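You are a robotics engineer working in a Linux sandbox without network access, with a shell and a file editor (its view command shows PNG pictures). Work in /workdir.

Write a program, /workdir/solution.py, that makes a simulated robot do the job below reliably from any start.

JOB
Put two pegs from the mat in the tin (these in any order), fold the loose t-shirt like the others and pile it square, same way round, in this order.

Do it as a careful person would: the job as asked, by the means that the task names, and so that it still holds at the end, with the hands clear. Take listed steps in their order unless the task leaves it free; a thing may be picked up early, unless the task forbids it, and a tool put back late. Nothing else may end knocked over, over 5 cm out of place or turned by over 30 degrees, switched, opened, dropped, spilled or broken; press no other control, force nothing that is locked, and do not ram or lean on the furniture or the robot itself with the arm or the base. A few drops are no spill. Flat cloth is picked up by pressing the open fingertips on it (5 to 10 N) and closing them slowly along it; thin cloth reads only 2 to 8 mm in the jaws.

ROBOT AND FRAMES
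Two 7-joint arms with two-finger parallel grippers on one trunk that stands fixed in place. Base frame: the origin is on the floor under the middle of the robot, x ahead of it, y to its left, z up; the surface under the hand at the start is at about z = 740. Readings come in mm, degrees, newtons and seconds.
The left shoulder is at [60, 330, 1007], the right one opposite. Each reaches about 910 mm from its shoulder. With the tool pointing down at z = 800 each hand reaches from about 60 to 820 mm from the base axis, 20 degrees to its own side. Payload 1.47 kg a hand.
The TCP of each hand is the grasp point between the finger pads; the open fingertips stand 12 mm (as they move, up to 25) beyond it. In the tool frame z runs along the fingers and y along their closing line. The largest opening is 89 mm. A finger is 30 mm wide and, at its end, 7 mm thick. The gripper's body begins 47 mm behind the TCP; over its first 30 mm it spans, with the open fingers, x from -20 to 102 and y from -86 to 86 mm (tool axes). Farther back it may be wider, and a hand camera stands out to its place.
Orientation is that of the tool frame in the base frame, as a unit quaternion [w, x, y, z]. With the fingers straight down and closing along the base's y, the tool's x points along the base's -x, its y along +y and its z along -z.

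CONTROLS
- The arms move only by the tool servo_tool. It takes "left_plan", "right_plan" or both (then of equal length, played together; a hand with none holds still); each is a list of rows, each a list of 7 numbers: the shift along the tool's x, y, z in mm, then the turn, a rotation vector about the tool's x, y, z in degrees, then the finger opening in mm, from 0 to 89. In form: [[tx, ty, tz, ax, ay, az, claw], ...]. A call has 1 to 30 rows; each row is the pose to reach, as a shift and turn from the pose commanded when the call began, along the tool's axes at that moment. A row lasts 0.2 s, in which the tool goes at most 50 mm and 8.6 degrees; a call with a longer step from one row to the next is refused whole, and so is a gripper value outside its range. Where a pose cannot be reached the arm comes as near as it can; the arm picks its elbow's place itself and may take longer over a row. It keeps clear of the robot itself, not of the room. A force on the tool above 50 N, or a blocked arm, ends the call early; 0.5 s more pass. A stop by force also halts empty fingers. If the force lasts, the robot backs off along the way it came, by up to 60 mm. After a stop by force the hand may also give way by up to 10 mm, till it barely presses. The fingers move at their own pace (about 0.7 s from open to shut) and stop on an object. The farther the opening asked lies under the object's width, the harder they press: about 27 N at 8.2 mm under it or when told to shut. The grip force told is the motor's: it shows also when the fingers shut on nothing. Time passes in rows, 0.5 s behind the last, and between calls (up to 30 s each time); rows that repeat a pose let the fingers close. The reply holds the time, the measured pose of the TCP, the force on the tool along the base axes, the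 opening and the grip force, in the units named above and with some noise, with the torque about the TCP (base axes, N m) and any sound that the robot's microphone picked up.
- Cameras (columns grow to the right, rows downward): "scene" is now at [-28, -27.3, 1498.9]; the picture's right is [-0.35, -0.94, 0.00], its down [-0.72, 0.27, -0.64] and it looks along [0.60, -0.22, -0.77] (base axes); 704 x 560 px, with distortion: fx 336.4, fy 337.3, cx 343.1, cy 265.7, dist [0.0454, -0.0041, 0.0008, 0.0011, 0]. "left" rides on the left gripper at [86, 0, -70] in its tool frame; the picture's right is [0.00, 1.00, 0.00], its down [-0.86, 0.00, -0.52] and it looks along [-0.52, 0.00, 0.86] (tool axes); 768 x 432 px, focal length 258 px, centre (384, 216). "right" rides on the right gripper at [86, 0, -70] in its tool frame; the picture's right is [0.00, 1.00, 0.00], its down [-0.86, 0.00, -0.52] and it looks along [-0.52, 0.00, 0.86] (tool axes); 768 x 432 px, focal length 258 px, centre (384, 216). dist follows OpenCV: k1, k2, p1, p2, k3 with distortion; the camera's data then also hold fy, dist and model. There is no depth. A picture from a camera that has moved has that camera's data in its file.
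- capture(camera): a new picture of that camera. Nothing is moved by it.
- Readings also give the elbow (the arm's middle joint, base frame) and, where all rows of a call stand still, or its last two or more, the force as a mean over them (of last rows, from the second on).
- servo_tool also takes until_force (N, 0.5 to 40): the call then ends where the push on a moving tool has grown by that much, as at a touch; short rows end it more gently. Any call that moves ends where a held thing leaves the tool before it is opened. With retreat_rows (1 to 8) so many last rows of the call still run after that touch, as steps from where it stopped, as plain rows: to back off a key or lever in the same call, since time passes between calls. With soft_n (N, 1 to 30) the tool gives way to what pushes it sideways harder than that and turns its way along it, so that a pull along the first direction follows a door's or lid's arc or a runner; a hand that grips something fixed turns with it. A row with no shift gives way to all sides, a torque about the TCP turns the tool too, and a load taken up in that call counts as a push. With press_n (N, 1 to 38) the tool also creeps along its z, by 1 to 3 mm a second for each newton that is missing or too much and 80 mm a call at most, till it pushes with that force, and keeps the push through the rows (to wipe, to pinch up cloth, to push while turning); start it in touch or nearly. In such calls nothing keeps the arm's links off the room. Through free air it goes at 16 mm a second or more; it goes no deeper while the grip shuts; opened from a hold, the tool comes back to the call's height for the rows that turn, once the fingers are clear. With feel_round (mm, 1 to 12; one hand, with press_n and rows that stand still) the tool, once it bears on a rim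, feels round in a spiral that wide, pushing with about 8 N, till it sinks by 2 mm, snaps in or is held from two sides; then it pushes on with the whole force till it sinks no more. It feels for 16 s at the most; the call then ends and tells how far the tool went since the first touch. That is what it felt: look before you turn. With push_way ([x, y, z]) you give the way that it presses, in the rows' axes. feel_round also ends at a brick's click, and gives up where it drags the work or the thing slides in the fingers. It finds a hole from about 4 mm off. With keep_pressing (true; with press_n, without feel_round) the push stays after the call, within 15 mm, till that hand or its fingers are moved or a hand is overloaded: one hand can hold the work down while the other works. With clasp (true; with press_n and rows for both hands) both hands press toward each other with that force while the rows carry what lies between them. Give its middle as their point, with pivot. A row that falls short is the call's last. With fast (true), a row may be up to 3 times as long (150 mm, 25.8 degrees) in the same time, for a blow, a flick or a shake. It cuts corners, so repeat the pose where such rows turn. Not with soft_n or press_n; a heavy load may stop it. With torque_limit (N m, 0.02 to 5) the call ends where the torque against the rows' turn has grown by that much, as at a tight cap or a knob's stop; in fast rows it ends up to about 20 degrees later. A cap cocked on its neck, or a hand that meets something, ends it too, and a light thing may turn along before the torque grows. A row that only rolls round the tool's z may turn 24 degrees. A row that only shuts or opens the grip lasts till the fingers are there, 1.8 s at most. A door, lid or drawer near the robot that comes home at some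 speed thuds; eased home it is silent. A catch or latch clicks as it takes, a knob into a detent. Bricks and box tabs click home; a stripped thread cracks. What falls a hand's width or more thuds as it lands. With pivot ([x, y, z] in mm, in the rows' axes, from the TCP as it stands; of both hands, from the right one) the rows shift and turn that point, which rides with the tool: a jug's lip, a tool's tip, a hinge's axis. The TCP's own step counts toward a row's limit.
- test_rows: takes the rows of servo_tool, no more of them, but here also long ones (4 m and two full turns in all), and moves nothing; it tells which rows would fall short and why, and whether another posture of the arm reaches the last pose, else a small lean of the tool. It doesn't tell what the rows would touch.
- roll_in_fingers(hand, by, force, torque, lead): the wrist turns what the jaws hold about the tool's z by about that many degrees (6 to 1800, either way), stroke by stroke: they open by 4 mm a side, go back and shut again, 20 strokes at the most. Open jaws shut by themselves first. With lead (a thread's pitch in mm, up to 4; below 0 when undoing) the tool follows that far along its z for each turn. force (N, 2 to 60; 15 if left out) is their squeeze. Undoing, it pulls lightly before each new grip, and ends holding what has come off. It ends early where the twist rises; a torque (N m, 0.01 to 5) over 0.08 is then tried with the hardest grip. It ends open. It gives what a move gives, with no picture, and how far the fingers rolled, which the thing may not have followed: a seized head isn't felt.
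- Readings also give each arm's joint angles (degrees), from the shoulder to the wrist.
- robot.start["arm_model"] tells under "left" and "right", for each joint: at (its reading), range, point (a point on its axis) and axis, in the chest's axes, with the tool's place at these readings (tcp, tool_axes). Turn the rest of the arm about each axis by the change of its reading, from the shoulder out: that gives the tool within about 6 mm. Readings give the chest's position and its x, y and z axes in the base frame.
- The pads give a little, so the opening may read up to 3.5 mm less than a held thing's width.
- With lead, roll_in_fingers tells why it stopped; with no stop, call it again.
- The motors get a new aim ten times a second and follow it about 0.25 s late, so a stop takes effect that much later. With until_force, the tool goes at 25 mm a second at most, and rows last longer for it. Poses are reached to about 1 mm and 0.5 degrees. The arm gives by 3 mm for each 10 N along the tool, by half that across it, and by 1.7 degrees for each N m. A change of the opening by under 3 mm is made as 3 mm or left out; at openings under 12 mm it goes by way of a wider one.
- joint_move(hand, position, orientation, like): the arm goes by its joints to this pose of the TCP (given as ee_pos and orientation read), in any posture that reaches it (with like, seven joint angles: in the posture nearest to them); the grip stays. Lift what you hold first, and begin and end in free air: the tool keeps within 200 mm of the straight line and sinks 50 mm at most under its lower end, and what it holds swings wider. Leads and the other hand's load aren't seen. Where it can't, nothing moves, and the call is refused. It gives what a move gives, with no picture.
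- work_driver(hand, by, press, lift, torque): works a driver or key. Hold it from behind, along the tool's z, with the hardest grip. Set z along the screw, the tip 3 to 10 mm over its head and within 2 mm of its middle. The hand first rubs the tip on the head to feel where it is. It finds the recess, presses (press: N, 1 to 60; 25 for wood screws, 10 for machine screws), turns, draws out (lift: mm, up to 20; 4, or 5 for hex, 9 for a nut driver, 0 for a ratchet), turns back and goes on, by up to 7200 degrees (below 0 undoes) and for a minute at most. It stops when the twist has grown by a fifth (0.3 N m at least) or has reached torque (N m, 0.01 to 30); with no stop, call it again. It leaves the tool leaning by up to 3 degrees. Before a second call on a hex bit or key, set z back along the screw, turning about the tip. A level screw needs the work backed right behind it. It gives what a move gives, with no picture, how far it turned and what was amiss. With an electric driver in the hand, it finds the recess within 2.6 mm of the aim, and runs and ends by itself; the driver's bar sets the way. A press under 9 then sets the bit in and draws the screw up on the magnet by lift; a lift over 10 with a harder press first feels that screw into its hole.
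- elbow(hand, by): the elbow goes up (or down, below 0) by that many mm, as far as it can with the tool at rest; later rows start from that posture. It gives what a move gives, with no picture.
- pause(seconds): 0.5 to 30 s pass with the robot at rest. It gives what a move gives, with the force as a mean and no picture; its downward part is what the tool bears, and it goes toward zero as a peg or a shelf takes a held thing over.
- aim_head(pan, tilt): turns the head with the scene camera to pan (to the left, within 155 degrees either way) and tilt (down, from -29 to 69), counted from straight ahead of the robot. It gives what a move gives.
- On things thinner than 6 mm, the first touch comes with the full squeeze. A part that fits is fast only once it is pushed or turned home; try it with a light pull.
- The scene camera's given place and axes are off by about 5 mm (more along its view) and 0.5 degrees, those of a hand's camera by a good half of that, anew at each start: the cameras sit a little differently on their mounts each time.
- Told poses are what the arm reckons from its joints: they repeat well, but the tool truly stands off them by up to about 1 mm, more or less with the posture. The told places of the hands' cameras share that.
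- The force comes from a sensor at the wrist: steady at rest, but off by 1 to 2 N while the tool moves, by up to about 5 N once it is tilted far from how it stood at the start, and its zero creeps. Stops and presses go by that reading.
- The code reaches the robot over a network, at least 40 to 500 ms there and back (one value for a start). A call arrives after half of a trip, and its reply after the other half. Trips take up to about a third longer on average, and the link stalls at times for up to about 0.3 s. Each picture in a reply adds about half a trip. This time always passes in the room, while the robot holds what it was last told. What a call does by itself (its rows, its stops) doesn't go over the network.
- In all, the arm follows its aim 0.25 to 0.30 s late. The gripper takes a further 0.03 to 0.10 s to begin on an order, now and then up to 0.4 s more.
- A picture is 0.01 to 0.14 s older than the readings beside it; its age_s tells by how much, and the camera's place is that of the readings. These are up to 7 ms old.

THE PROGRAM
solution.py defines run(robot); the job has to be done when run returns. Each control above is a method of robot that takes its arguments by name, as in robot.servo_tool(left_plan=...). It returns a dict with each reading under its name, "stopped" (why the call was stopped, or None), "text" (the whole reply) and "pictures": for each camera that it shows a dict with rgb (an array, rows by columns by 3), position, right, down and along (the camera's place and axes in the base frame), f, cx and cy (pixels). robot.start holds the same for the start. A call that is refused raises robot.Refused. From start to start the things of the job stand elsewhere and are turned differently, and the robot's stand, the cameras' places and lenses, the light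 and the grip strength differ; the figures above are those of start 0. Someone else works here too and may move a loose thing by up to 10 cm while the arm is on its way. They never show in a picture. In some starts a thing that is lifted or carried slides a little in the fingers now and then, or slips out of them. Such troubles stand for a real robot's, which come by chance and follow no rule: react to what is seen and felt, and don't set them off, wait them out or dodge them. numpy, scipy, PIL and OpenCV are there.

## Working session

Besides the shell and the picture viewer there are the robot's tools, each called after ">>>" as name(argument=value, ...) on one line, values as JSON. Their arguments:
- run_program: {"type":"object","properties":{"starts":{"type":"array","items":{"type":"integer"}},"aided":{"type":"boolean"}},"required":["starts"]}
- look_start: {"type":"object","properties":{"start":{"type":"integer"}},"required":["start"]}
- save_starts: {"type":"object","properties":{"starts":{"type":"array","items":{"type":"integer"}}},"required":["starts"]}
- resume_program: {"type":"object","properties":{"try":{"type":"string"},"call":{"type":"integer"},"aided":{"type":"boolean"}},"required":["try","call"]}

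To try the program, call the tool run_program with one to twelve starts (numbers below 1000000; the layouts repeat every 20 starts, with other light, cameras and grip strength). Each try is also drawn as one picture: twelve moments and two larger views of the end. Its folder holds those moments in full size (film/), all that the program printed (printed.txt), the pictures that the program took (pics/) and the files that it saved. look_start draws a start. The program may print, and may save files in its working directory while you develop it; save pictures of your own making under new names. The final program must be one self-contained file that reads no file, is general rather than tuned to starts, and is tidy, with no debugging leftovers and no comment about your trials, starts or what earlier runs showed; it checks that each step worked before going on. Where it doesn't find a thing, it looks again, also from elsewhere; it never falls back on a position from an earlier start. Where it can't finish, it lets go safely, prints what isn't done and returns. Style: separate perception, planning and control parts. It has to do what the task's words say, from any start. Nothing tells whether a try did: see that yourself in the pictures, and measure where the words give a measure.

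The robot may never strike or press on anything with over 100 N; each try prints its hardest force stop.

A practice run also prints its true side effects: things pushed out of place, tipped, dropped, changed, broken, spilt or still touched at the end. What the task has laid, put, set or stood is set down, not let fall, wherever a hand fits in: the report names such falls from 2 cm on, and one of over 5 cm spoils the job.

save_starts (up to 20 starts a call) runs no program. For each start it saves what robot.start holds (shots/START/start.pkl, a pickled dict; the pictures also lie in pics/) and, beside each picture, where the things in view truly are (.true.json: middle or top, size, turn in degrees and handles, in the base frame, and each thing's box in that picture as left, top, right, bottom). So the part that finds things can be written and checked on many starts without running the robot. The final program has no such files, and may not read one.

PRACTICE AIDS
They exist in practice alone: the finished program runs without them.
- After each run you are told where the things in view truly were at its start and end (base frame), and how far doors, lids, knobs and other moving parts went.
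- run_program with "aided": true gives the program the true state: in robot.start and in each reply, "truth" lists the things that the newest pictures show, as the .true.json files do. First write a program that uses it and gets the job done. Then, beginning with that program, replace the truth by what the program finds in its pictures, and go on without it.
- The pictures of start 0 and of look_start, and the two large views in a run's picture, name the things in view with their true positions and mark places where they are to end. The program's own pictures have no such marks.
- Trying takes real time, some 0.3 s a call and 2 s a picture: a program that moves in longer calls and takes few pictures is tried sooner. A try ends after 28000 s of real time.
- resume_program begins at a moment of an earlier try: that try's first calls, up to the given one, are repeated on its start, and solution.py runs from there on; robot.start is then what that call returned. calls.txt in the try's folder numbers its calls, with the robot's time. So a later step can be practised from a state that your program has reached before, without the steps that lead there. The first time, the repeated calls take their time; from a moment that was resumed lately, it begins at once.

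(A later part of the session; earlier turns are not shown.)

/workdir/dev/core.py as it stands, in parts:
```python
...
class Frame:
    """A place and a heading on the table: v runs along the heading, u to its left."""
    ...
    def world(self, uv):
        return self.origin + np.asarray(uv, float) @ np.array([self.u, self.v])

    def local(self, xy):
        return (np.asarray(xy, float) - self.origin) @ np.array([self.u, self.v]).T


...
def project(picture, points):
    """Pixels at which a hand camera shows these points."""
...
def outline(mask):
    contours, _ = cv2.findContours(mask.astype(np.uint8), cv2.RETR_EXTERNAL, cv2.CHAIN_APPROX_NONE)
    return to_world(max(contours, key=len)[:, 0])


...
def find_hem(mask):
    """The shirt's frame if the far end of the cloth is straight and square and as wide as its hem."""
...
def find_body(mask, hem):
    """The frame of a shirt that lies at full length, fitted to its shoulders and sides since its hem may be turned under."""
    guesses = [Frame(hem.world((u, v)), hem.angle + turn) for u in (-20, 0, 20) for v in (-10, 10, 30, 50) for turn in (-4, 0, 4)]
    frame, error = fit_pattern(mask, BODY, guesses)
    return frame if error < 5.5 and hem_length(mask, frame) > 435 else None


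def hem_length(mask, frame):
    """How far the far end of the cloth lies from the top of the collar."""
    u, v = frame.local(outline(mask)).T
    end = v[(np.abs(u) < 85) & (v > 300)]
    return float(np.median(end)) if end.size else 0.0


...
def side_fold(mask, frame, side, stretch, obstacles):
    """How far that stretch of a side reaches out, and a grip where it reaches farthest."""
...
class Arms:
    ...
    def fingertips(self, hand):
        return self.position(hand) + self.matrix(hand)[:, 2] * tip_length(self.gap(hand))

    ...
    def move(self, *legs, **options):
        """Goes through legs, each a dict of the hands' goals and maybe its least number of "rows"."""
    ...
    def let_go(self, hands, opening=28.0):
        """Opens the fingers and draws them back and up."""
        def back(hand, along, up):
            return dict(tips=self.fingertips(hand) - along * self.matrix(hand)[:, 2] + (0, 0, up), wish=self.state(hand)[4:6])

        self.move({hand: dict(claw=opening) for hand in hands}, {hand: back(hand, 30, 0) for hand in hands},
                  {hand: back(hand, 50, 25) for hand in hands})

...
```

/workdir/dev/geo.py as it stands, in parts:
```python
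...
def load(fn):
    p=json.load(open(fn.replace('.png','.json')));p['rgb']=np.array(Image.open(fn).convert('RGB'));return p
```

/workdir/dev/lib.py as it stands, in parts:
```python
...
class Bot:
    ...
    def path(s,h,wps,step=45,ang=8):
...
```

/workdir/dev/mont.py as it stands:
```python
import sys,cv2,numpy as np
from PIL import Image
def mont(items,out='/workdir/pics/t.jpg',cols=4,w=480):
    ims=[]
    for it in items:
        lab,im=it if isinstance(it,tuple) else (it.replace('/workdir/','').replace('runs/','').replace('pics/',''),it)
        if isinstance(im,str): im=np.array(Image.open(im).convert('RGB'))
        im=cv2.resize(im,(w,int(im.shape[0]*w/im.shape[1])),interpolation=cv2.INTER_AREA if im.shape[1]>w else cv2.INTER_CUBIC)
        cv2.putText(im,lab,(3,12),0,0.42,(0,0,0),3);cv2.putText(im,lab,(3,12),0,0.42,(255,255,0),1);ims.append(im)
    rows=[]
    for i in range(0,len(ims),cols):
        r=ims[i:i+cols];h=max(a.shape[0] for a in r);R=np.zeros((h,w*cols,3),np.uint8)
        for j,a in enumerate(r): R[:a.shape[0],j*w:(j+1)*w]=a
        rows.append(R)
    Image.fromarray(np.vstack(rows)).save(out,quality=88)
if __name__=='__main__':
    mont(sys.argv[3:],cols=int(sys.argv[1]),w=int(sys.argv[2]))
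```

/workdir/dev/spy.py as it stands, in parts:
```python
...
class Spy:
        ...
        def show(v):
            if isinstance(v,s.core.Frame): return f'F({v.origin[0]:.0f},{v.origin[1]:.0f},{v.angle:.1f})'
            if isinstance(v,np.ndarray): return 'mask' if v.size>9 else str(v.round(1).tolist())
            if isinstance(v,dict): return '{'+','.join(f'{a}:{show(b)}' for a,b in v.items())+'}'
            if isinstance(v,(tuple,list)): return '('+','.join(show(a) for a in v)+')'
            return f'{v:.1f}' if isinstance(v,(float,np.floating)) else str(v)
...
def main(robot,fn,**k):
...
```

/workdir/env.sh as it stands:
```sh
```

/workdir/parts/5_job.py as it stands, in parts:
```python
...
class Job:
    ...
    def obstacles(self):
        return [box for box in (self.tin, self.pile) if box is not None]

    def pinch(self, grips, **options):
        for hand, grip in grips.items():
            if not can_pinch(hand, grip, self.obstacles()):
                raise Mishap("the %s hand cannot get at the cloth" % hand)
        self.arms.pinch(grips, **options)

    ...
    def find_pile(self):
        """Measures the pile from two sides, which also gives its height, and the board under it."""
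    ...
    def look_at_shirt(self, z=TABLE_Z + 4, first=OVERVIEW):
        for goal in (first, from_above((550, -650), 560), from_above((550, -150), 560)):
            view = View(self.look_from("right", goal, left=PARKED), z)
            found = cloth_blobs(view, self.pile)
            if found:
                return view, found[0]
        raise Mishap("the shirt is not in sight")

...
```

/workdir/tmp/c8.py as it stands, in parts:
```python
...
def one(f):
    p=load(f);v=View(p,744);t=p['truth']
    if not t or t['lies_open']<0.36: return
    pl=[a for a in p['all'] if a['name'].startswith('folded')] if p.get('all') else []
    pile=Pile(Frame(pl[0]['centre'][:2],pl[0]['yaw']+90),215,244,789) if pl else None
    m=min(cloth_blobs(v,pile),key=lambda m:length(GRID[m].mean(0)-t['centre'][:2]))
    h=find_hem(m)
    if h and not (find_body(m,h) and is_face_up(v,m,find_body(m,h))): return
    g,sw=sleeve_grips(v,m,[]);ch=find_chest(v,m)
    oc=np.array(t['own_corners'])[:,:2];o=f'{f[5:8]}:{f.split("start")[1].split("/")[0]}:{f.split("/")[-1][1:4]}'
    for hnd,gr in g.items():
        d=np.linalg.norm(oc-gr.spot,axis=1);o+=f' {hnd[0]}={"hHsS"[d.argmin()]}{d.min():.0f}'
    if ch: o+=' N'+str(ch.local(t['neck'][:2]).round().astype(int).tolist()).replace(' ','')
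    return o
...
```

View /workdir/pics/t.jpg

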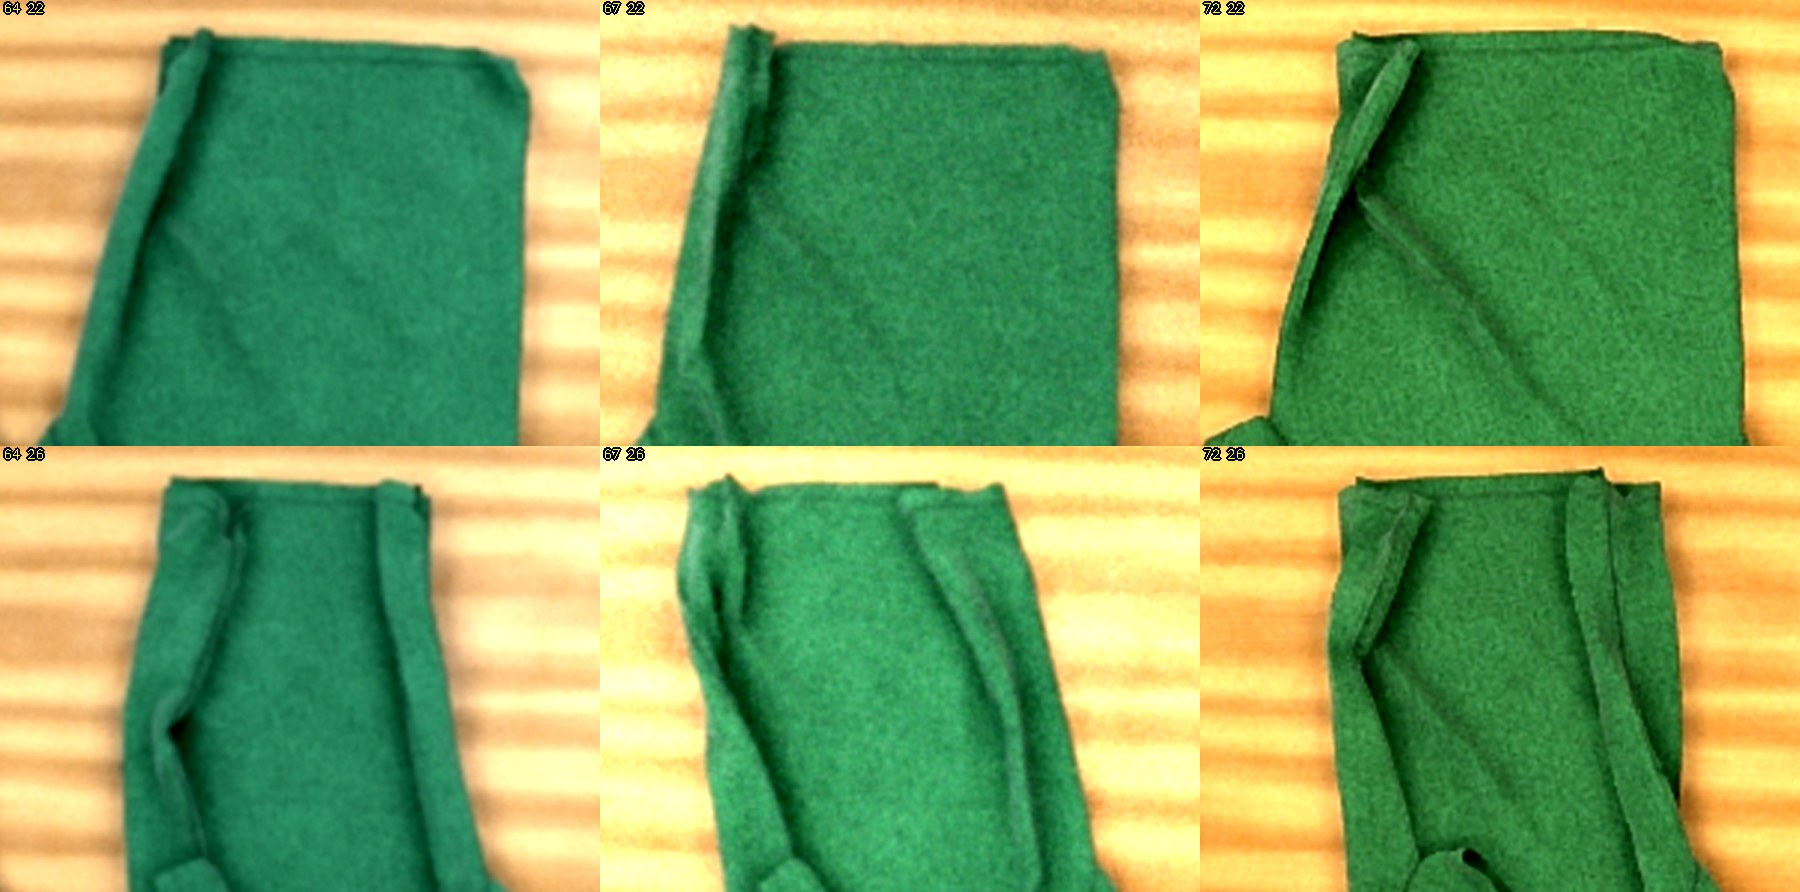

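```bash
cd /workdir; . ./env.sh; for s in 64 67 72; do echo == $s; awk '/pic r017_spread/,/pic r024/' runs/018_start$s/log.txt | sed 's/ q \[[^]]*\]//g' | cut -c1-230 | grep -v look_at_shirt; python3 - <<E
import json,glob
for f in sorted(glob.glob('/workdir/runs/018_start$s/s0*.json')):
    if 'hem' in f or 'fold_over' in f:
        j=json.load(open(f));t=j['truth'];print(f[-22:],j['call'],t['own_corners'])
E
done 2>&1 | head -90
```

```text
== 64
[639|106.5|c55]   pic r017_spread [[606, -180, 742], [609, -514, 747], [354, -588, 749], [330, -106, 751], [457, -340, 746]] 0.66 769.0
[639|106.5|c55]   = find_hem F(131,-352,1.3)
[639|106.5|c55]   = find_body None
[639|106.5|c55]   = hem_grips {left:([594.0, -187.3],[-0.7, -0.7],28.0,None),right:([601.5, -494.2],[-0.7, 0.7],28.0,None)}
[643|109.5|c56] pinch.pinch 5 fast l [596,-189,843] gap 28.1 F [0.0,-0.1,-0.5]; r [602,-495,841] gap 28.1 F [0.1,0.1,-0.1]; 
[650|110.9|c57] pinch.pinch 3 l [596,-189,774] gap 28.1 F [-0.1,0.1,0.0]; r [601,-494,771] gap 28.1 F [0.2,0.0,-0.3]; 
[674|113.2|c58] pinch.press 7 press_n l [588,-200,769] gap 3.1 F [0.6,1.7,6.3]; 
[705|115.5|c59] pinch.press 7 press_n r [594,-486,766] gap 4.7 F [0.9,-1.3,6.2]; 
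[705|115.5|c59]   = lay_line -340.0
[705|115.5|c59]   = left_reach 745.0
[759|119.9|c60] spread.lay_by_hem 17 l [233,-192,1254] gap 3.1 F [0.1,0.0,-0.3]; r [242,-489,1254] gap 4.4 F [0.3,0.2,-0.4]; 
[823|126.3|c62] spread.lay_by_hem 21 l [730,-186,785] gap 3.1 F [0.4,0.6,0.6]; r [744,-485,795] gap 4.4 F [-0.2,-0.1,-0.2]; 
[845|129.3|c64] lay_by_hem.let_go 3 l [701,-164,841] gap 28.3 F [0.2,0.8,0.3]; r [742,-485,868] gap 28.3 F [0.4,0.1,0.0]; 
[851|132.4|c66]   pic r020_spread [[755, -176, 742], [749, -505, 744], [357, -536, 746], [368, -164, 751], [300, -321, 742]] 0.91 765.0
[851|132.4|c66]   = find_hem F(285,-327,-1.5)
[851|132.4|c66]   = find_body F(289,-325,-1.9)
[851|132.4|c66]   = is_face_up False
[855|135.3|c67] pinch.pinch 5 fast r [749,-192,843] gap 26.5 F [-0.1,0.0,0.0]; 
[860|136.8|c68] pinch.pinch 3 r [748,-193,771] gap 26.5 F [0.1,0.0,-0.2]; 
[878|139.1|c69] pinch.press 7 press_n r [750,-204,767] gap 3.6 F [-0.4,1.4,5.8]; 
[902|141.8|c70] fold_sides.fold_over 8 r [746,-287,775] gap 3.6 F [-0.5,-0.1,0.0]; 
[923|144.0|c72] fold_over.let_go 3 r [745,-315,840] gap 21.6 F [-0.4,0.0,-1.4]; 
[934|146.9|c74]   pic r022_fold_sides [[751, -264, 755], [749, -505, 745], [357, -535, 746], [383, -163, 753], [303, -317, 742]] 0.83 773.0
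[934|146.9|c74]   = side_fold (220.4,([397.5, -123.9],[-0.0, -1.0],26.0,None))
[937|149.6|c75] pinch.pinch 5 fast r [398,-124,841] gap 25.5 F [-0.1,-0.2,-0.3]; 
[944|151.1|c76] pinch.pinch 3 r [399,-124,776] gap 26.0 F [-0.6,-1.0,10.1]; 
[968|153.4|c77] pinch.press 7 press_n r [399,-136,777] gap 4.7 F [0.7,1.4,6.5]; 
[1018|156.0|c78] fold_sides.fold_over 8 r [392,-333,778] gap 2.3 F [-0.4,0.4,-0.6]; 
[1048|158.2|c80] fold_over.let_go 3 r [391,-361,842] gap 21.6 F [-0.2,0.0,-0.5]; 
[1053|160.2|c82]   pic r024_fold_sides [[739, -301, 763], [749, -505, 745], [357, -535, 746], [382, -270, 756], [303, -318, 742]] 0.74 775.0
4/s018_lay_by_hem.json 61 [[237.0, -199.0, 1224.0], [227.0, -493.0, 1226.0], [239.0, -546.0, 866.0], [262.0, -177.0, 865.0]]
4/s019_lay_by_hem.json 63 [[748.0, -198.0, 764.0], [742.0, -498.0, 764.0], [357.0, -536.0, 746.0], [368.0, -164.0, 751.0]]
64/s021_fold_over.json 71 [[751.0, -268.0, 754.0], [749.0, -505.0, 746.0], [357.0, -535.0, 746.0], [383.0, -163.0, 753.0]]
64/s023_fold_over.json 79 [[739.0, -301.0, 763.0], [749.0, -505.0, 745.0], [357.0, -535.0, 746.0], [382.0, -271.0, 756.0]]
64/s025_fold_over.json 87 [[742.0, -301.0, 763.0], [754.0, -427.0, 760.0], [378.0, -532.0, 745.0], [382.0, -270.0, 756.0]]
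64/s027_fold_over.json 95 [[742.0, -301.0, 763.0], [758.0, -419.0, 761.0], [385.0, -351.0, 760.0], [382.0, -271.0, 756.0]]
== 67
[680|101.0|c55]   pic r017_spread [[623, -207, 750], [619, -525, 742], [327, -560, 759], [332, -92, 747], [449, -343, 746]] 0.64 772.0
[680|101.0|c55]   = find_hem F(135,-347,-1.2)
[680|101.0|c55]   = find_body None
[680|101.0|c55]   = hem_grips {left:([612.4, -206.4],[-0.7, -0.7],28.0,None),right:([604.8, -509.6],[-0.7, 0.7],28.0,None)}
[683|103.3|c56] pinch.pinch 4 fast l [613,-205,842] gap 27.6 F [0.4,-0.3,-1.7]; r [605,-510,840] gap 27.6 F [-0.1,-0.1,0.0]; 
[691|104.7|c57] pinch.pinch 3 l [613,-208,778] gap 28.1 F [0.5,-0.5,-0.3]; r [605,-510,772] gap 27.6 F [-0.2,0.0,-0.2]; 
[716|107.0|c58] pinch.press 7 press_n l [606,-218,771] gap 3.6 F [1.0,1.3,5.6]; 
[741|109.3|c59] pinch.press 7 press_n r [597,-501,767] gap 3.1 F [1.3,-1.0,5.7]; 
[741|109.3|c59]   = lay_line -330.5
[741|109.3|c59]   = left_reach 750.0
[787|113.5|c60] spread.lay_by_hem 17 l [232,-184,1254] gap 3.6 F [0.2,-0.7,-0.5]; r [245,-474,1256] gap 3.1 F [-0.1,0.5,-0.4]; 
[841|119.2|c62] spread.lay_by_hem 21 l [734,-178,784] gap 3.6 F [1.0,-0.7,-0.2]; r [746,-472,790] gap 3.1 F [-0.3,0.0,-0.5]; 
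[857|121.6|c64] lay_by_hem.let_go 3 l [706,-156,842] gap 27.6 F [1.4,-0.6,0.1]; r [744,-472,864] gap 28.3 F [-0.5,-0.1,0.5]; 
[862|123.9|c66]   pic r020_spread [[762, -180, 748], [758, -490, 742], [365, -508, 743], [360, -161, 744], [296, -325, 742]] 0.91 766.0
[862|123.9|c66]   = find_hem F(282,-329,-0.4)
[862|123.9|c66]   = find_body F(285,-331,0.3)
[862|123.9|c66]   = is_face_up False
[865|127.3|c67] pinch.pinch 5 fast r [746,-187,841] gap 25.6 F [-0.1,0.0,0.2]; 
[877|129.6|c68] pinch.pinch 3 r [748,-187,773] gap 25.6 F [-0.5,-0.4,0.1]; 
[896|131.8|c69] pinch.press 7 press_n r [749,-197,768] gap 4.8 F [-0.3,1.8,6.8]; 
[926|135.0|c70] fold_sides.fold_over 8 r [749,-271,775] gap 4.0 F [0.0,-0.1,0.5]; 
[944|137.2|c72] fold_over.let_go 3 r [749,-299,840] gap 22.1 F [0.3,0.0,-0.1]; 
[953|140.4|c74]   pic r022_fold_sides [[767, -233, 755], [758, -490, 742], [365, -508, 743], [379, -162, 744], [300, -320, 742]] 0.85 769.0
[953|140.4|c74]   = side_fold (218.0,([393.1, -128.0],[0.0, -1.0],26.0,None))
[956|142.7|c75] pinch.pinch 5 fast r [392,-128,842] gap 25.6 F [-0.2,0.0,0.3]; 
[962|144.1|c76] pinch.pinch 3 r [394,-128,772] gap 25.6 F [-0.3,0.1,0.5]; 
[987|146.3|c77] pinch.press 7 press_n r [396,-139,770] gap 4.8 F [-0.4,1.9,6.3]; 
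[1024|148.7|c78] fold_sides.fold_over 8 r [395,-332,779] gap 2.9 F [0.4,-0.2,0.0]; 
[1052|150.9|c80] fold_over.let_go 3 r [395,-360,844] gap 21.6 F [-0.1,-0.3,-0.2]; 
[1058|153.1|c82]   pic r024_fold_sides [[765, -205, 743], [758, -490, 742], [365, -508, 743], [380, -275, 759], [299, -321, 742]] 0.75 775.0
7/s018_lay_by_hem.json 61 [[233.0, -188.0, 1231.0], [237.0, -479.0, 1223.0], [261.0, -509.0, 885.0], [259.0, -188.0, 864.0]]
7/s019_lay_by_hem.json 63 [[747.0, -187.0, 767.0], [751.0, -483.0, 758.0], [365.0, -508.0, 743.0], [360.0, -161.0, 744.0]]
67/s021_fold_over.json 71 [[762.0, -253.0, 751.0], [758.0, -490.0, 742.0], [365.0, -508.0, 743.0], [379.0, -162.0, 744.0]]
67/s023_fold_over.json 79 [[765.0, -205.0, 743.0], [758.0, -490.0, 742.0], [365.0, -508.0, 743.0], [379.0, -276.0, 757.0]]
67/s025_fold_over.json 87 [[764.0, -199.0, 743.0], [761.0, -402.0, 751.0], [388.0, -510.0, 743.0], [381.0, -279.0, 759.0]]
67/s027_fold_over.json 95 [[764.0, -199.0, 744.0], [770.0, -422.0, 745.0], [388.0, -373.0, 759.0], [381.0, -279.0, 758.0]]
67/s029_fold_over.json 103 [[752.0, -208.0, 747.0], [770.0, -422.0, 745.0], [393.0, -375.0, 762.0], [383.0, -279.0, 759.0]]
== 72
[682|108.4|c56]   pic r017_spread [[623, -213, 744], [592, -527, 743], [368, -601, 750], [327, -82, 745], [450, -333, 746]] 0.66 764.0
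[682|108.4|c56]   = find_hem F(139,-315,-5.5)
[682|108.4|c56]   = find_body None
[682|108.4|c56]   = hem_grips {left:([616.6, -210.4],[-0.8, -0.6],28.0,None),right:([585.9, -510.6],[-0.6, 0.8],28.0,None)}
[685|111.1|c57] pinch.pinch 4 fast l [616,-210,844] gap 27.7 F [-0.2,-0.7,0.0]; r [587,-510,841] gap 27.7 F [-0.1,-0.2,-0.1]; 
[697|113.2|c58] pinch.pinch 3 l [616,-210,776] gap 27.7 F [-0.1,0.3,0.0]; r [586,-510,771] gap 27.7 F [-0.3,-0.1,0.0]; 
[718|115.2|c59] pinch.press 7 press_n l [608,-220,770] gap 3.6 F [1.1,0.7,6.3]; 
[743|117.3|c60] pinch.press 7 press_n r [580,-502,767] gap 4.5 F [0.9,-1.7,6.3]; 
[743|117.3|c60]   = lay_line -340.0
[743|117.3|c60]   = left_reach 745.0
[787|121.4|c61] spread.lay_by_hem 17 l [232,-196,1253] gap 3.6 F [-0.2,-0.5,-0.2]; r [243,-487,1255] gap 4.5 F [-0.4,0.2,-0.7]; 
[843|126.6|c63] spread.lay_by_hem 21 l [732,-189,787] gap 3.6 F [0.0,0.1,0.5]; r [744,-480,795] gap 3.9 F [-0.7,-0.2,-0.3]; 
[858|128.7|c65] lay_by_hem.let_go 3 l [700,-166,840] gap 28.3 F [0.1,-0.5,-0.1]; r [741,-479,868] gap 28.0 F [-0.4,0.2,0.3]; 
[862|131.0|c67]   pic r020_spread [[761, -185, 749], [769, -501, 742], [363, -509, 741], [369, -115, 757], [301, -361, 742]] 0.93 762.0
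```

```bash
cd /workdir; . ./env.sh
cat > solution.py <<'E'
import sys
def run(robot):
    sys.path[:0]=['/workdir/dev','/workdir/tmp']
    import spy,exp
    spy.main(robot,exp.exp,limit=3300)
E
cat > tmp/exp.py <<'E'
import numpy as np
def exp(spy,core):
    from core import Grip,at,TABLE_Z,FOLD_HALF,outline,unit
    job=core.Job(spy);arms=job.arms
    job.find_pile()
    view,mask=job.look_at_shirt();frame=core.find_body(mask,core.find_hem(mask))
    def fold(grip,side,drift,half=FOLD_HALF,lean=40):
        job.pinch({'right':grip})
        start=arms.fingertips('right')[:2];out=side*frame.u
        reach=side*frame.local(start)[0]-half
        spy.log('  reach',reach)
        shift=-2*reach*(out+drift*frame.v)
        def over(share,z,l): return {'right':dict(tips=at(start+share*shift,TABLE_Z+z),wish=l*out),'rows':2}
        arms.move(over(0.17,10+0.35*reach,0),over(0.5,12+0.55*reach,10),over(0.85,18+0.3*reach,25),over(1.0,20,lean))
        arms.let_go(['right'],22)
        return job.look_at_shirt(TABLE_Z+6)[1]
    def corner(side,inset):
        u,v=frame.local(outline(mask)).T;hem=core.hem_length(mask,frame)
        edge=(side*u)[(v>hem-50)&(v<hem-25)].max()
        spy.log('  edge',edge,hem)
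        return Grip(frame.world((side*(edge-inset),hem-24)),-side*frame.u,26.0)
    for side,inset,drift in((1,5,0.26),(-1,5,0.13)):
        mask=fold(corner(side,inset),side,drift)
        g=core.side_fold(mask,frame,side,(30,170),job.obstacles())[1]
        mask=fold(g,side,0,FOLD_HALF-5,35)
E
```

```text
(no output)
```

>>> resume_program(try="018_start64", call=66, aided=true)

```text
start 64: the program ran to its end; ended at 198 s after 38 calls; force stops 0; side effects: none; picture: runs/019_start64/film.png
truly, at the start (base frame, mm): peg middle [388.0, -92.0, 756.0], turned -72.0 degrees; tin top [537.0, -11.0, 752.0], turned -61.0 degrees; peg middle [441.0, -64.0, 756.0], turned -47.0 degrees; green t-shirt middle [506.0, -385.0, 775.0], its own corners (two of the hem, then the upper outer ends) [[587.0, -390.0, 742.0], [511.0, -408.0, 741.0], [489.0, -287.0, 741.0], [567.0, -458.0, 743.0]], the middle of its top edge [415.0, -332.0, 741.0], 17% lying open; tin middle [537.0, -11.0, 768.0], turned -61.0 degrees; mat middle [476.0, -45.0, 744.0], turned -61.0 degrees
truly, at the end (base frame, mm): peg middle [553.0, 2.0, 760.0], turned -62.0 degrees; tin top [538.0, -12.0, 752.0], turned -61.0 degrees; peg middle [520.0, -17.0, 760.0], turned -62.0 degrees; green t-shirt middle [518.0, -328.0, 747.0], its own corners (two of the hem, then the upper outer ends) [[729.0, -304.0, 748.0], [737.0, -391.0, 757.0], [389.0, -332.0, 761.0], [369.0, -257.0, 757.0]], the middle of its top edge [301.0, -322.0, 742.0], 57% lying open; tin middle [538.0, -12.0, 768.0], turned -61.0 degrees; mat middle [477.0, -46.0, 744.0], turned -61.0 degrees
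```

```bash
cd /workdir; . ./env.sh; grep -v look_at_shirt runs/019_start64/log.txt | sed 's/ q \[[^]]*\]//g' | cut -c1-200 | tail -42
cat > tmp/v2.py <<'E'
"""v2.py cols w run:start:regex ... : contrast-stretched top views"""
import sys,glob,re
sys.path.insert(0,'/workdir/dev')
from core import *
from geo import load
from mont import mont
it=[]
for a in sys.argv[3:]:
    run,s,pat=a.split(':')
    for f in sorted(glob.glob(f'/workdir/runs/{run}_start{s}/r[0-9]*.png')):
        if not re.search(pat,f.split('/')[-1]): continue
        p=load(f);t=p['truth'];c=np.mean(np.array(t['own_corners']+[t['neck']])[:,:2],0);z=min(t['centre'][2],800)+3
        small=t['lies_open']<0.4
        c=np.array(t['centre'][:2]) if small else np.array([540,c[1]]);R=(190,190) if small else (280,270)
        st=R[1]/300;xs=np.arange(c[0]+R[0],c[0]-R[0],-st);ys=np.arange(c[1]+R[1],c[1]-R[1],-st)
        P=np.stack(np.meshgrid(xs,ys,indexing='ij'),-1);P=np.dstack([P,np.full(P.shape[:2],z)])
        im=cv2.remap(np.ascontiguousarray(p['rgb']),project(p,P).astype(np.float32),None,cv2.INTER_CUBIC)
        m=np.median(im[250:350,250:350,1]);im=np.clip((im.astype(float)-m*0.3)*190/m,0,255).astype(np.uint8)
        for q,l in zip(t['own_corners']+[t['neck']],'hHsSN'):
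            u,v=int((ys[0]-q[1])/st),int((xs[0]-q[0])/st);cv2.circle(im,(u,v),3,(255,0,255),-1);cv2.putText(im,f'{l}{q[2]-740:.0f}',(u+4,v-4),0,0.5,(255,255,255),1)
        for k in range(0,600,int(50/st)): cv2.line(im,(k,im.shape[0]-8),(k,im.shape[0]),(0,0,0),2)
        it.append((f'{run}:{s} {f.split("/")[-1][:14]} top{t["top_z"]:.0f}',im))
mont(it,cols=int(sys.argv[1]),w=int(sys.argv[2]))
E
python3 tmp/v2.py 4 450 '019:64:r00[4-9]|r01'
```

```text
[3|134.9|c1] find_pile 3 fast l [400,90,1000] gap 88.9 F [-0.3,0.2,0.4]; r [381,-400,1200] gap 88.9 F [-0.5,-0.4,-0.6]; 
[5|134.9|c2]   pic r001_find_pile [[755, -176, 742], [749, -505, 744], [357, -536, 746], [368, -164, 751], [300, -321, 742]] 0.91 765.0
[5|134.9|c2]   = find_tin (F(533,-23,29.1),132.3,132.3)
[5|134.9|c2]   = find_folded ((F(509,-723,6.2),217.4,228.5),[503.7, -724.5, 785.0])
[8|137.5|c3] find_pile 5 fast r [431,-723,1097] gap 88.9 F [-0.3,-0.2,-0.5]; 
[10|137.5|c4]   pic r002_find_pile [[755, -176, 742], [749, -505, 744], [357, -536, 746], [368, -164, 751], [300, -321, 742]] 0.91 765.0
[10|137.5|c4]   = find_folded ((F(508,-733,6.6),204.4,226.4),[500.3, -727.4, 785.0])
[10|137.5|c4]   = find_board (F(516,-729,6.8),250.8,310.3)
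[10|137.5|c4]   = crossing [502.5, -727.2, 780.9]
[15|140.2|c6]   = find_hem F(285,-327,-1.4)
[15|140.2|c6]   = find_body F(289,-316,-3.1)
[15|140.2|c6]   edge 172.46579968916495 487.8074274027096
[20|143.8|c7] pinch.pinch 5 fast r [762,-175,841] gap 26.5 F [-0.3,-0.2,-0.2]; 
[37|146.1|c8] pinch.pinch 3 r [765,-173,773] gap 26.5 F [0.0,-0.1,-0.4]; 
[61|148.4|c9] pinch.press 7 press_n r [766,-185,767] gap 2.1 F [-0.1,1.4,4.9]; 
[61|148.4|c9]   reach 54.93970477770543
[84|151.0|c10]  8 r [732,-310,775] gap 2.1 F [-0.4,0.0,-0.7]; 
[112|153.3|c12] let_go 3 r [730,-341,837] gap 22.1 F [-0.4,-0.1,-1.1]; 
[119|156.4|c14]   = side_fold (213.2,([381.1, -123.8],[-0.1, -1.0],26.0,None))
[122|158.9|c15] pinch.pinch 5 fast r [379,-123,841] gap 25.5 F [0.2,0.3,-0.4]; 
[131|160.5|c16] pinch.pinch 3 r [382,-124,776] gap 26.0 F [-0.9,-0.8,9.3]; 
[154|162.8|c17] pinch.press 7 press_n r [383,-135,777] gap 5.2 F [-0.2,1.5,7.1]; 
[154|162.8|c17]   reach 88.82220935628729
[204|165.3|c18]  8 r [370,-328,778] gap 4.4 F [-0.4,0.3,-0.6]; 
[233|167.8|c20] let_go 3 r [369,-356,844] gap 22.4 F [-0.4,-0.2,-0.7]; 
[238|169.7|c22]   edge 170.43904286782154 486.56604977648493
[241|172.4|c23] pinch.pinch 5 fast r [745,-505,843] gap 25.5 F [0.1,-0.3,-0.3]; 
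[247|173.9|c24] pinch.pinch 3 r [743,-506,773] gap 25.5 F [-0.1,0.2,-0.1]; 
[276|176.7|c25] pinch.press 7 press_n r [745,-494,768] gap 2.9 F [-0.2,-1.1,6.3]; 
[276|176.7|c25]   reach 51.06731858844395
[310|179.2|c26]  8 r [738,-375,774] gap 2.3 F [0.7,-0.5,0.2]; 
[330|181.4|c28] let_go 3 r [737,-342,835] gap 21.6 F [0.8,0.3,0.0]; 
[336|184.1|c30]   = side_fold (230.2,([391.8, -536.3],[0.1, 1.0],26.0,None))
[339|186.4|c31] pinch.pinch 4 fast r [392,-536,842] gap 26.5 F [0.1,-0.1,-0.3]; 
[345|187.9|c32] pinch.pinch 3 r [392,-537,771] gap 26.5 F [0.0,0.1,0.5]; 
[370|190.3|c33] pinch.press 7 press_n r [393,-526,769] gap 6.0 F [0.2,-1.5,5.7]; 
[370|190.3|c33]   reach 106.47700253863542
[397|192.8|c34]  8 r [404,-297,777] gap 3.1 F [0.7,-0.1,0.5]; 
[417|195.1|c36] let_go 3 r [407,-269,843] gap 22.4 F [0.5,0.1,0.4]; 
[421|196.9|c38] END
```

View /workdir/pics/t.jpg

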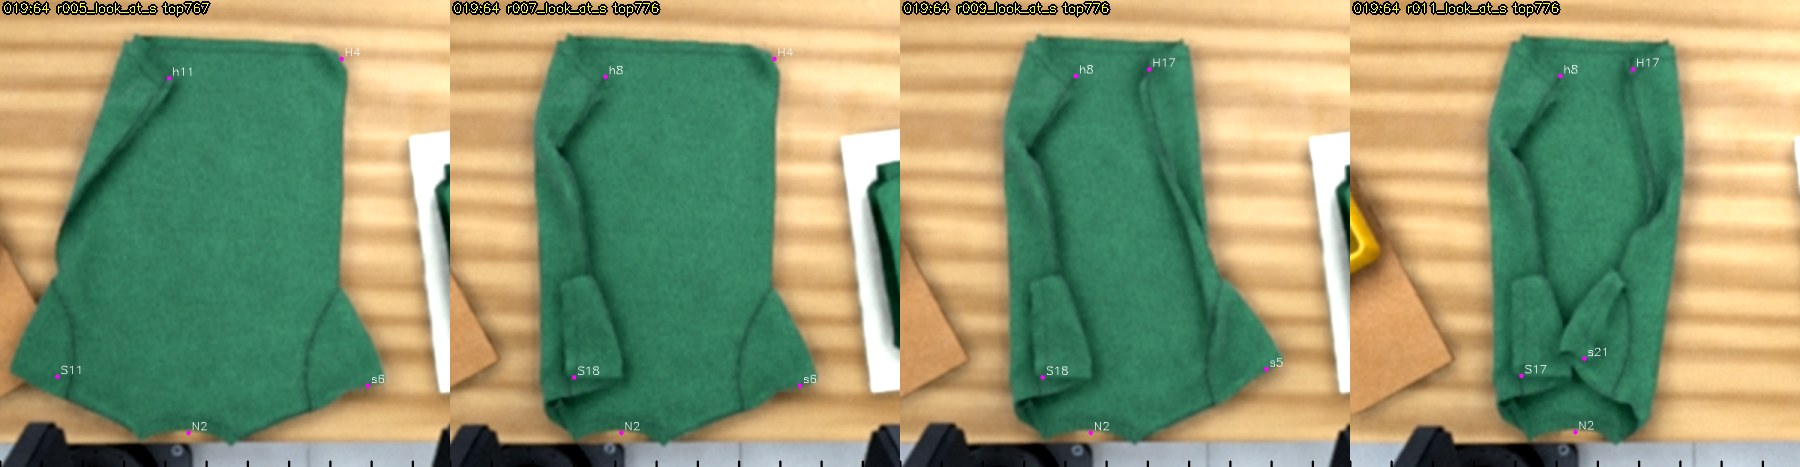

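```bash
cd /workdir; . ./env.sh; cat > tmp/exp.py <<'E'
import numpy as np
def exp(spy,core):
    from core import Grip,at,TABLE_Z,FOLD_HALF,outline,unit,Frame,GRID
    job=core.Job(spy);arms=job.arms
    job.find_pile()
    view,mask=job.look_at_shirt();frame=core.find_body(mask,core.find_hem(mask))
    u,v=frame.local(GRID[mask]).T
    rows=np.r_[20:45:4,240:440:12];mid=[(u[abs(v-r)<2].min()+u[abs(v-r)<2].max())/2 for r in rows]
    k,c=np.polyfit(rows,mid,1);frame=Frame(frame.world((c,0)),frame.angle+np.degrees(k));spy.log(spy.show(frame),np.round(mid))
    def fold(grip,side,drift,half=FOLD_HALF,lean=40,late=0):
        job.pinch({'right':grip})
        start=arms.fingertips('right')[:2];out=side*frame.u
        reach=side*frame.local(start)[0]-half
        spy.log('  reach',reach)
        shift=-2*reach*(out+drift*frame.v)
        def over(share,z,l,b=0): return {'right':dict(tips=at(start+share*shift-b*late*frame.v,TABLE_Z+z),wish=l*out),'rows':2}
        arms.move(over(0.17,10+0.35*reach,0),over(0.5,12+0.55*reach,10),over(0.85,18+0.3*reach,25,0.4),over(1.0,20,lean,1))
        arms.let_go(['right'],22)
        return job.look_at_shirt(TABLE_Z+6)[1]
    def edge_grip(side,along,inset):
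        u,v=frame.local(outline(mask)).T
        edge=(side*u)[abs(v-along)<12].max()
        spy.log('  edge',edge,along)
        return Grip(frame.world((side*(edge-inset),along)),-side*frame.u,26.0)
    hem=core.hem_length(mask,frame)
    for side,back,drift,along,late in((1,45,0.05,150,15),(-1,28,0.0,160,0)):
        mask=fold(edge_grip(side,hem-back,5),side,drift,99)
        mask=fold(edge_grip(side,along,7),side,0,97,35,late)
E
```

```text
(no output)
```

>>> resume_program(try="018_start64", call=66, aided=true)

```text
start 64: the program ran to its end; ended at 197 s after 38 calls; force stops 0; side effects: none; picture: runs/020_start64/film.png
truly, at the start (base frame, mm): peg middle [388.0, -92.0, 756.0], turned -72.0 degrees; tin top [537.0, -11.0, 752.0], turned -61.0 degrees; peg middle [441.0, -64.0, 756.0], turned -47.0 degrees; green t-shirt middle [506.0, -385.0, 775.0], its own corners (two of the hem, then the upper outer ends) [[587.0, -390.0, 742.0], [511.0, -408.0, 741.0], [489.0, -287.0, 741.0], [567.0, -458.0, 743.0]], the middle of its top edge [415.0, -332.0, 741.0], 17% lying open; tin middle [537.0, -11.0, 768.0], turned -61.0 degrees; mat middle [476.0, -45.0, 744.0], turned -61.0 degrees
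truly, at the end (base frame, mm): peg middle [552.0, -8.0, 760.0], turned -65.0 degrees; tin top [537.0, -22.0, 752.0], turned -64.0 degrees; peg middle [519.0, -26.0, 760.0], turned -65.0 degrees; green t-shirt middle [518.0, -333.0, 747.0], its own corners (two of the hem, then the upper outer ends) [[760.0, -302.0, 755.0], [753.0, -378.0, 753.0], [402.0, -354.0, 769.0], [365.0, -285.0, 754.0]], the middle of its top edge [301.0, -322.0, 742.0], 54% lying open; tin middle [537.0, -22.0, 768.0], turned -64.0 degrees; mat middle [474.0, -53.0, 744.0], turned -64.0 degrees
```

```bash
cd /workdir; . ./env.sh; grep -E "F\(|edge|reach|press|Trace|Error|Mishap" runs/020_start64/log.txt | sed 's/ q \[[^]]*\]//g' | cut -c1-200 | tail -18;python3 tmp/v2.py 4 450 '020:64:r00[4-9]|r01'
```

```text
[4|134.6|c2]   = find_folded ((F(509,-723,5.9),217.6,228.4),[503.4, -724.6, 785.0])
[10|137.2|c4]   = find_folded ((F(509,-734,7.1),204.8,226.6),[500.6, -727.7, 785.0])
[10|137.2|c4]   = find_board (F(516,-729,6.9),250.6,310.1)
[15|139.9|c6]   = find_hem F(285,-327,-1.5)
[15|139.9|c6]   = find_body F(289,-323,-2.1)
[15|139.9|c6] F(289,-323,-2.0) [ 1.  1.  1.  1.  3. -1.  1.  1.  1.  0.  1.  1.  1.  1.  1.  1.  1.  1.
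[15|139.9|c6]   edge 171.76522946100803 441.43678154092913
[42|147.1|c9] pinch.press 7 press_n r [738,-184,766] gap 2.3 F [0.3,1.2,5.5]; 
[42|147.1|c9]   reach 55.157337046815144
[84|155.1|c14]   edge 193.72135418752129 150
[109|161.4|c17] pinch.press 7 press_n r [447,-154,773] gap 3.1 F [-1.0,0.3,8.6]; 
[109|161.4|c17]   reach 77.0540804746353
[156|168.3|c22]   edge 171.9600408313567 458.43678154092913
[185|175.5|c25] pinch.press 7 press_n r [745,-494,768] gap 2.9 F [-0.9,-0.8,6.5]; 
[185|175.5|c25]   reach 56.429737307058986
[224|182.7|c30]   edge 194.25416409776315 160
[246|188.9|c33] pinch.press 7 press_n r [444,-504,769] gap 3.6 F [0.2,-1.5,6.2]; 
[246|188.9|c33]   reach 79.52989760434787
```

View /workdir/pics/t.jpg

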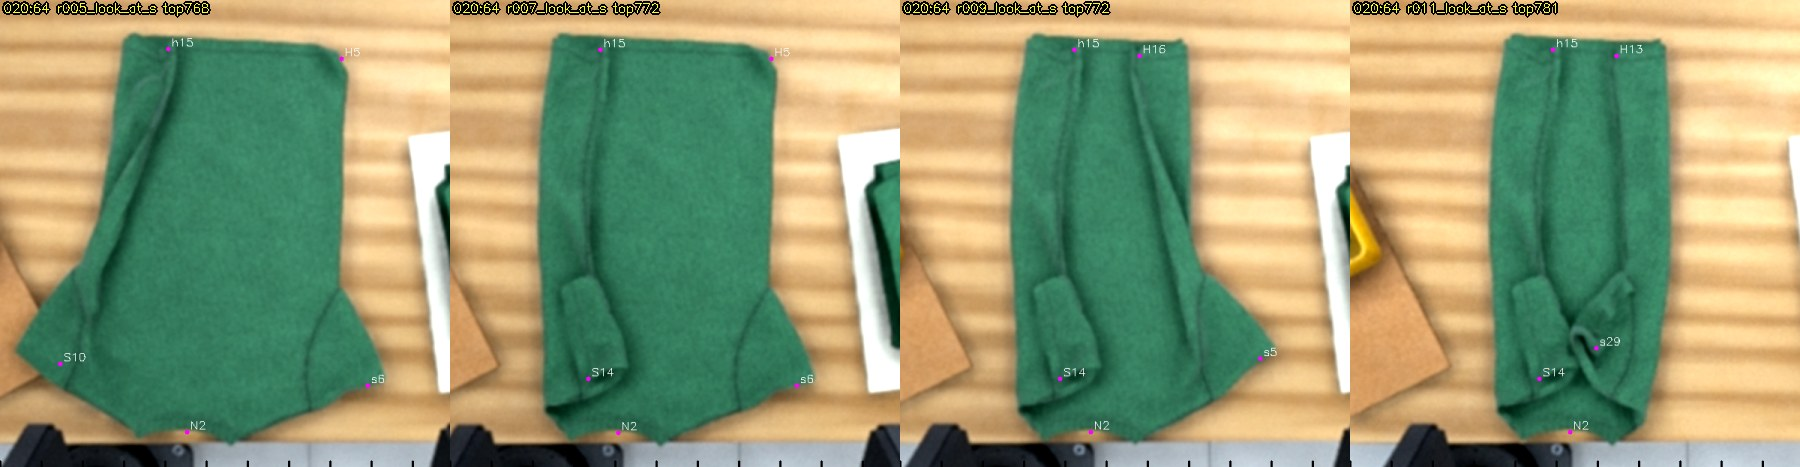

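```bash
cd /workdir; . ./env.sh; tail -28 runs/018_start61/log.txt | sed 's/ q \[[^]]*\]//g' | cut -c1-220 | grep -v "^  "; ls runs/018_start61 | grep '^r.*png' | tail -5;  python3 dev/strip.py 018 61 '^r.*(spread|fold_sides)' 5 360
```

```text
[2777|289.1|c158] pinch.pinch 4 fast r [373,-555,841] gap 25.9 F [0.5,0.3,-0.4]; 
[2793|291.3|c159] pinch.pinch 3 r [373,-556,772] gap 25.9 F [-0.1,-0.1,0.2]; 
[2819|293.4|c160] pinch.press 7 press_n r [374,-544,769] gap 0.0 F [0.7,-1.0,4.8]; 
[2819|293.4|c160] ALL [('peg', [559.0, -57.0, 760.0], -111.0), ('tin', None, -112.0), ('peg', [524.0, -42.0, 760.0], -111.0), ('green t-s', [510.0, -376.0, 747.0], None), ('folded gr', [486.0, -780.0, 758.0], -97.0), ('c
[2819|293.4|c160] Traceback (most recent call last):
core.Mishap: the right hand caught no cloth

[2819|293.4|c160] END
r040_spread.png
r043_spread.png
r045_fold_sides.png
r047_fold_sides.png
r049_fold_sides.png
```

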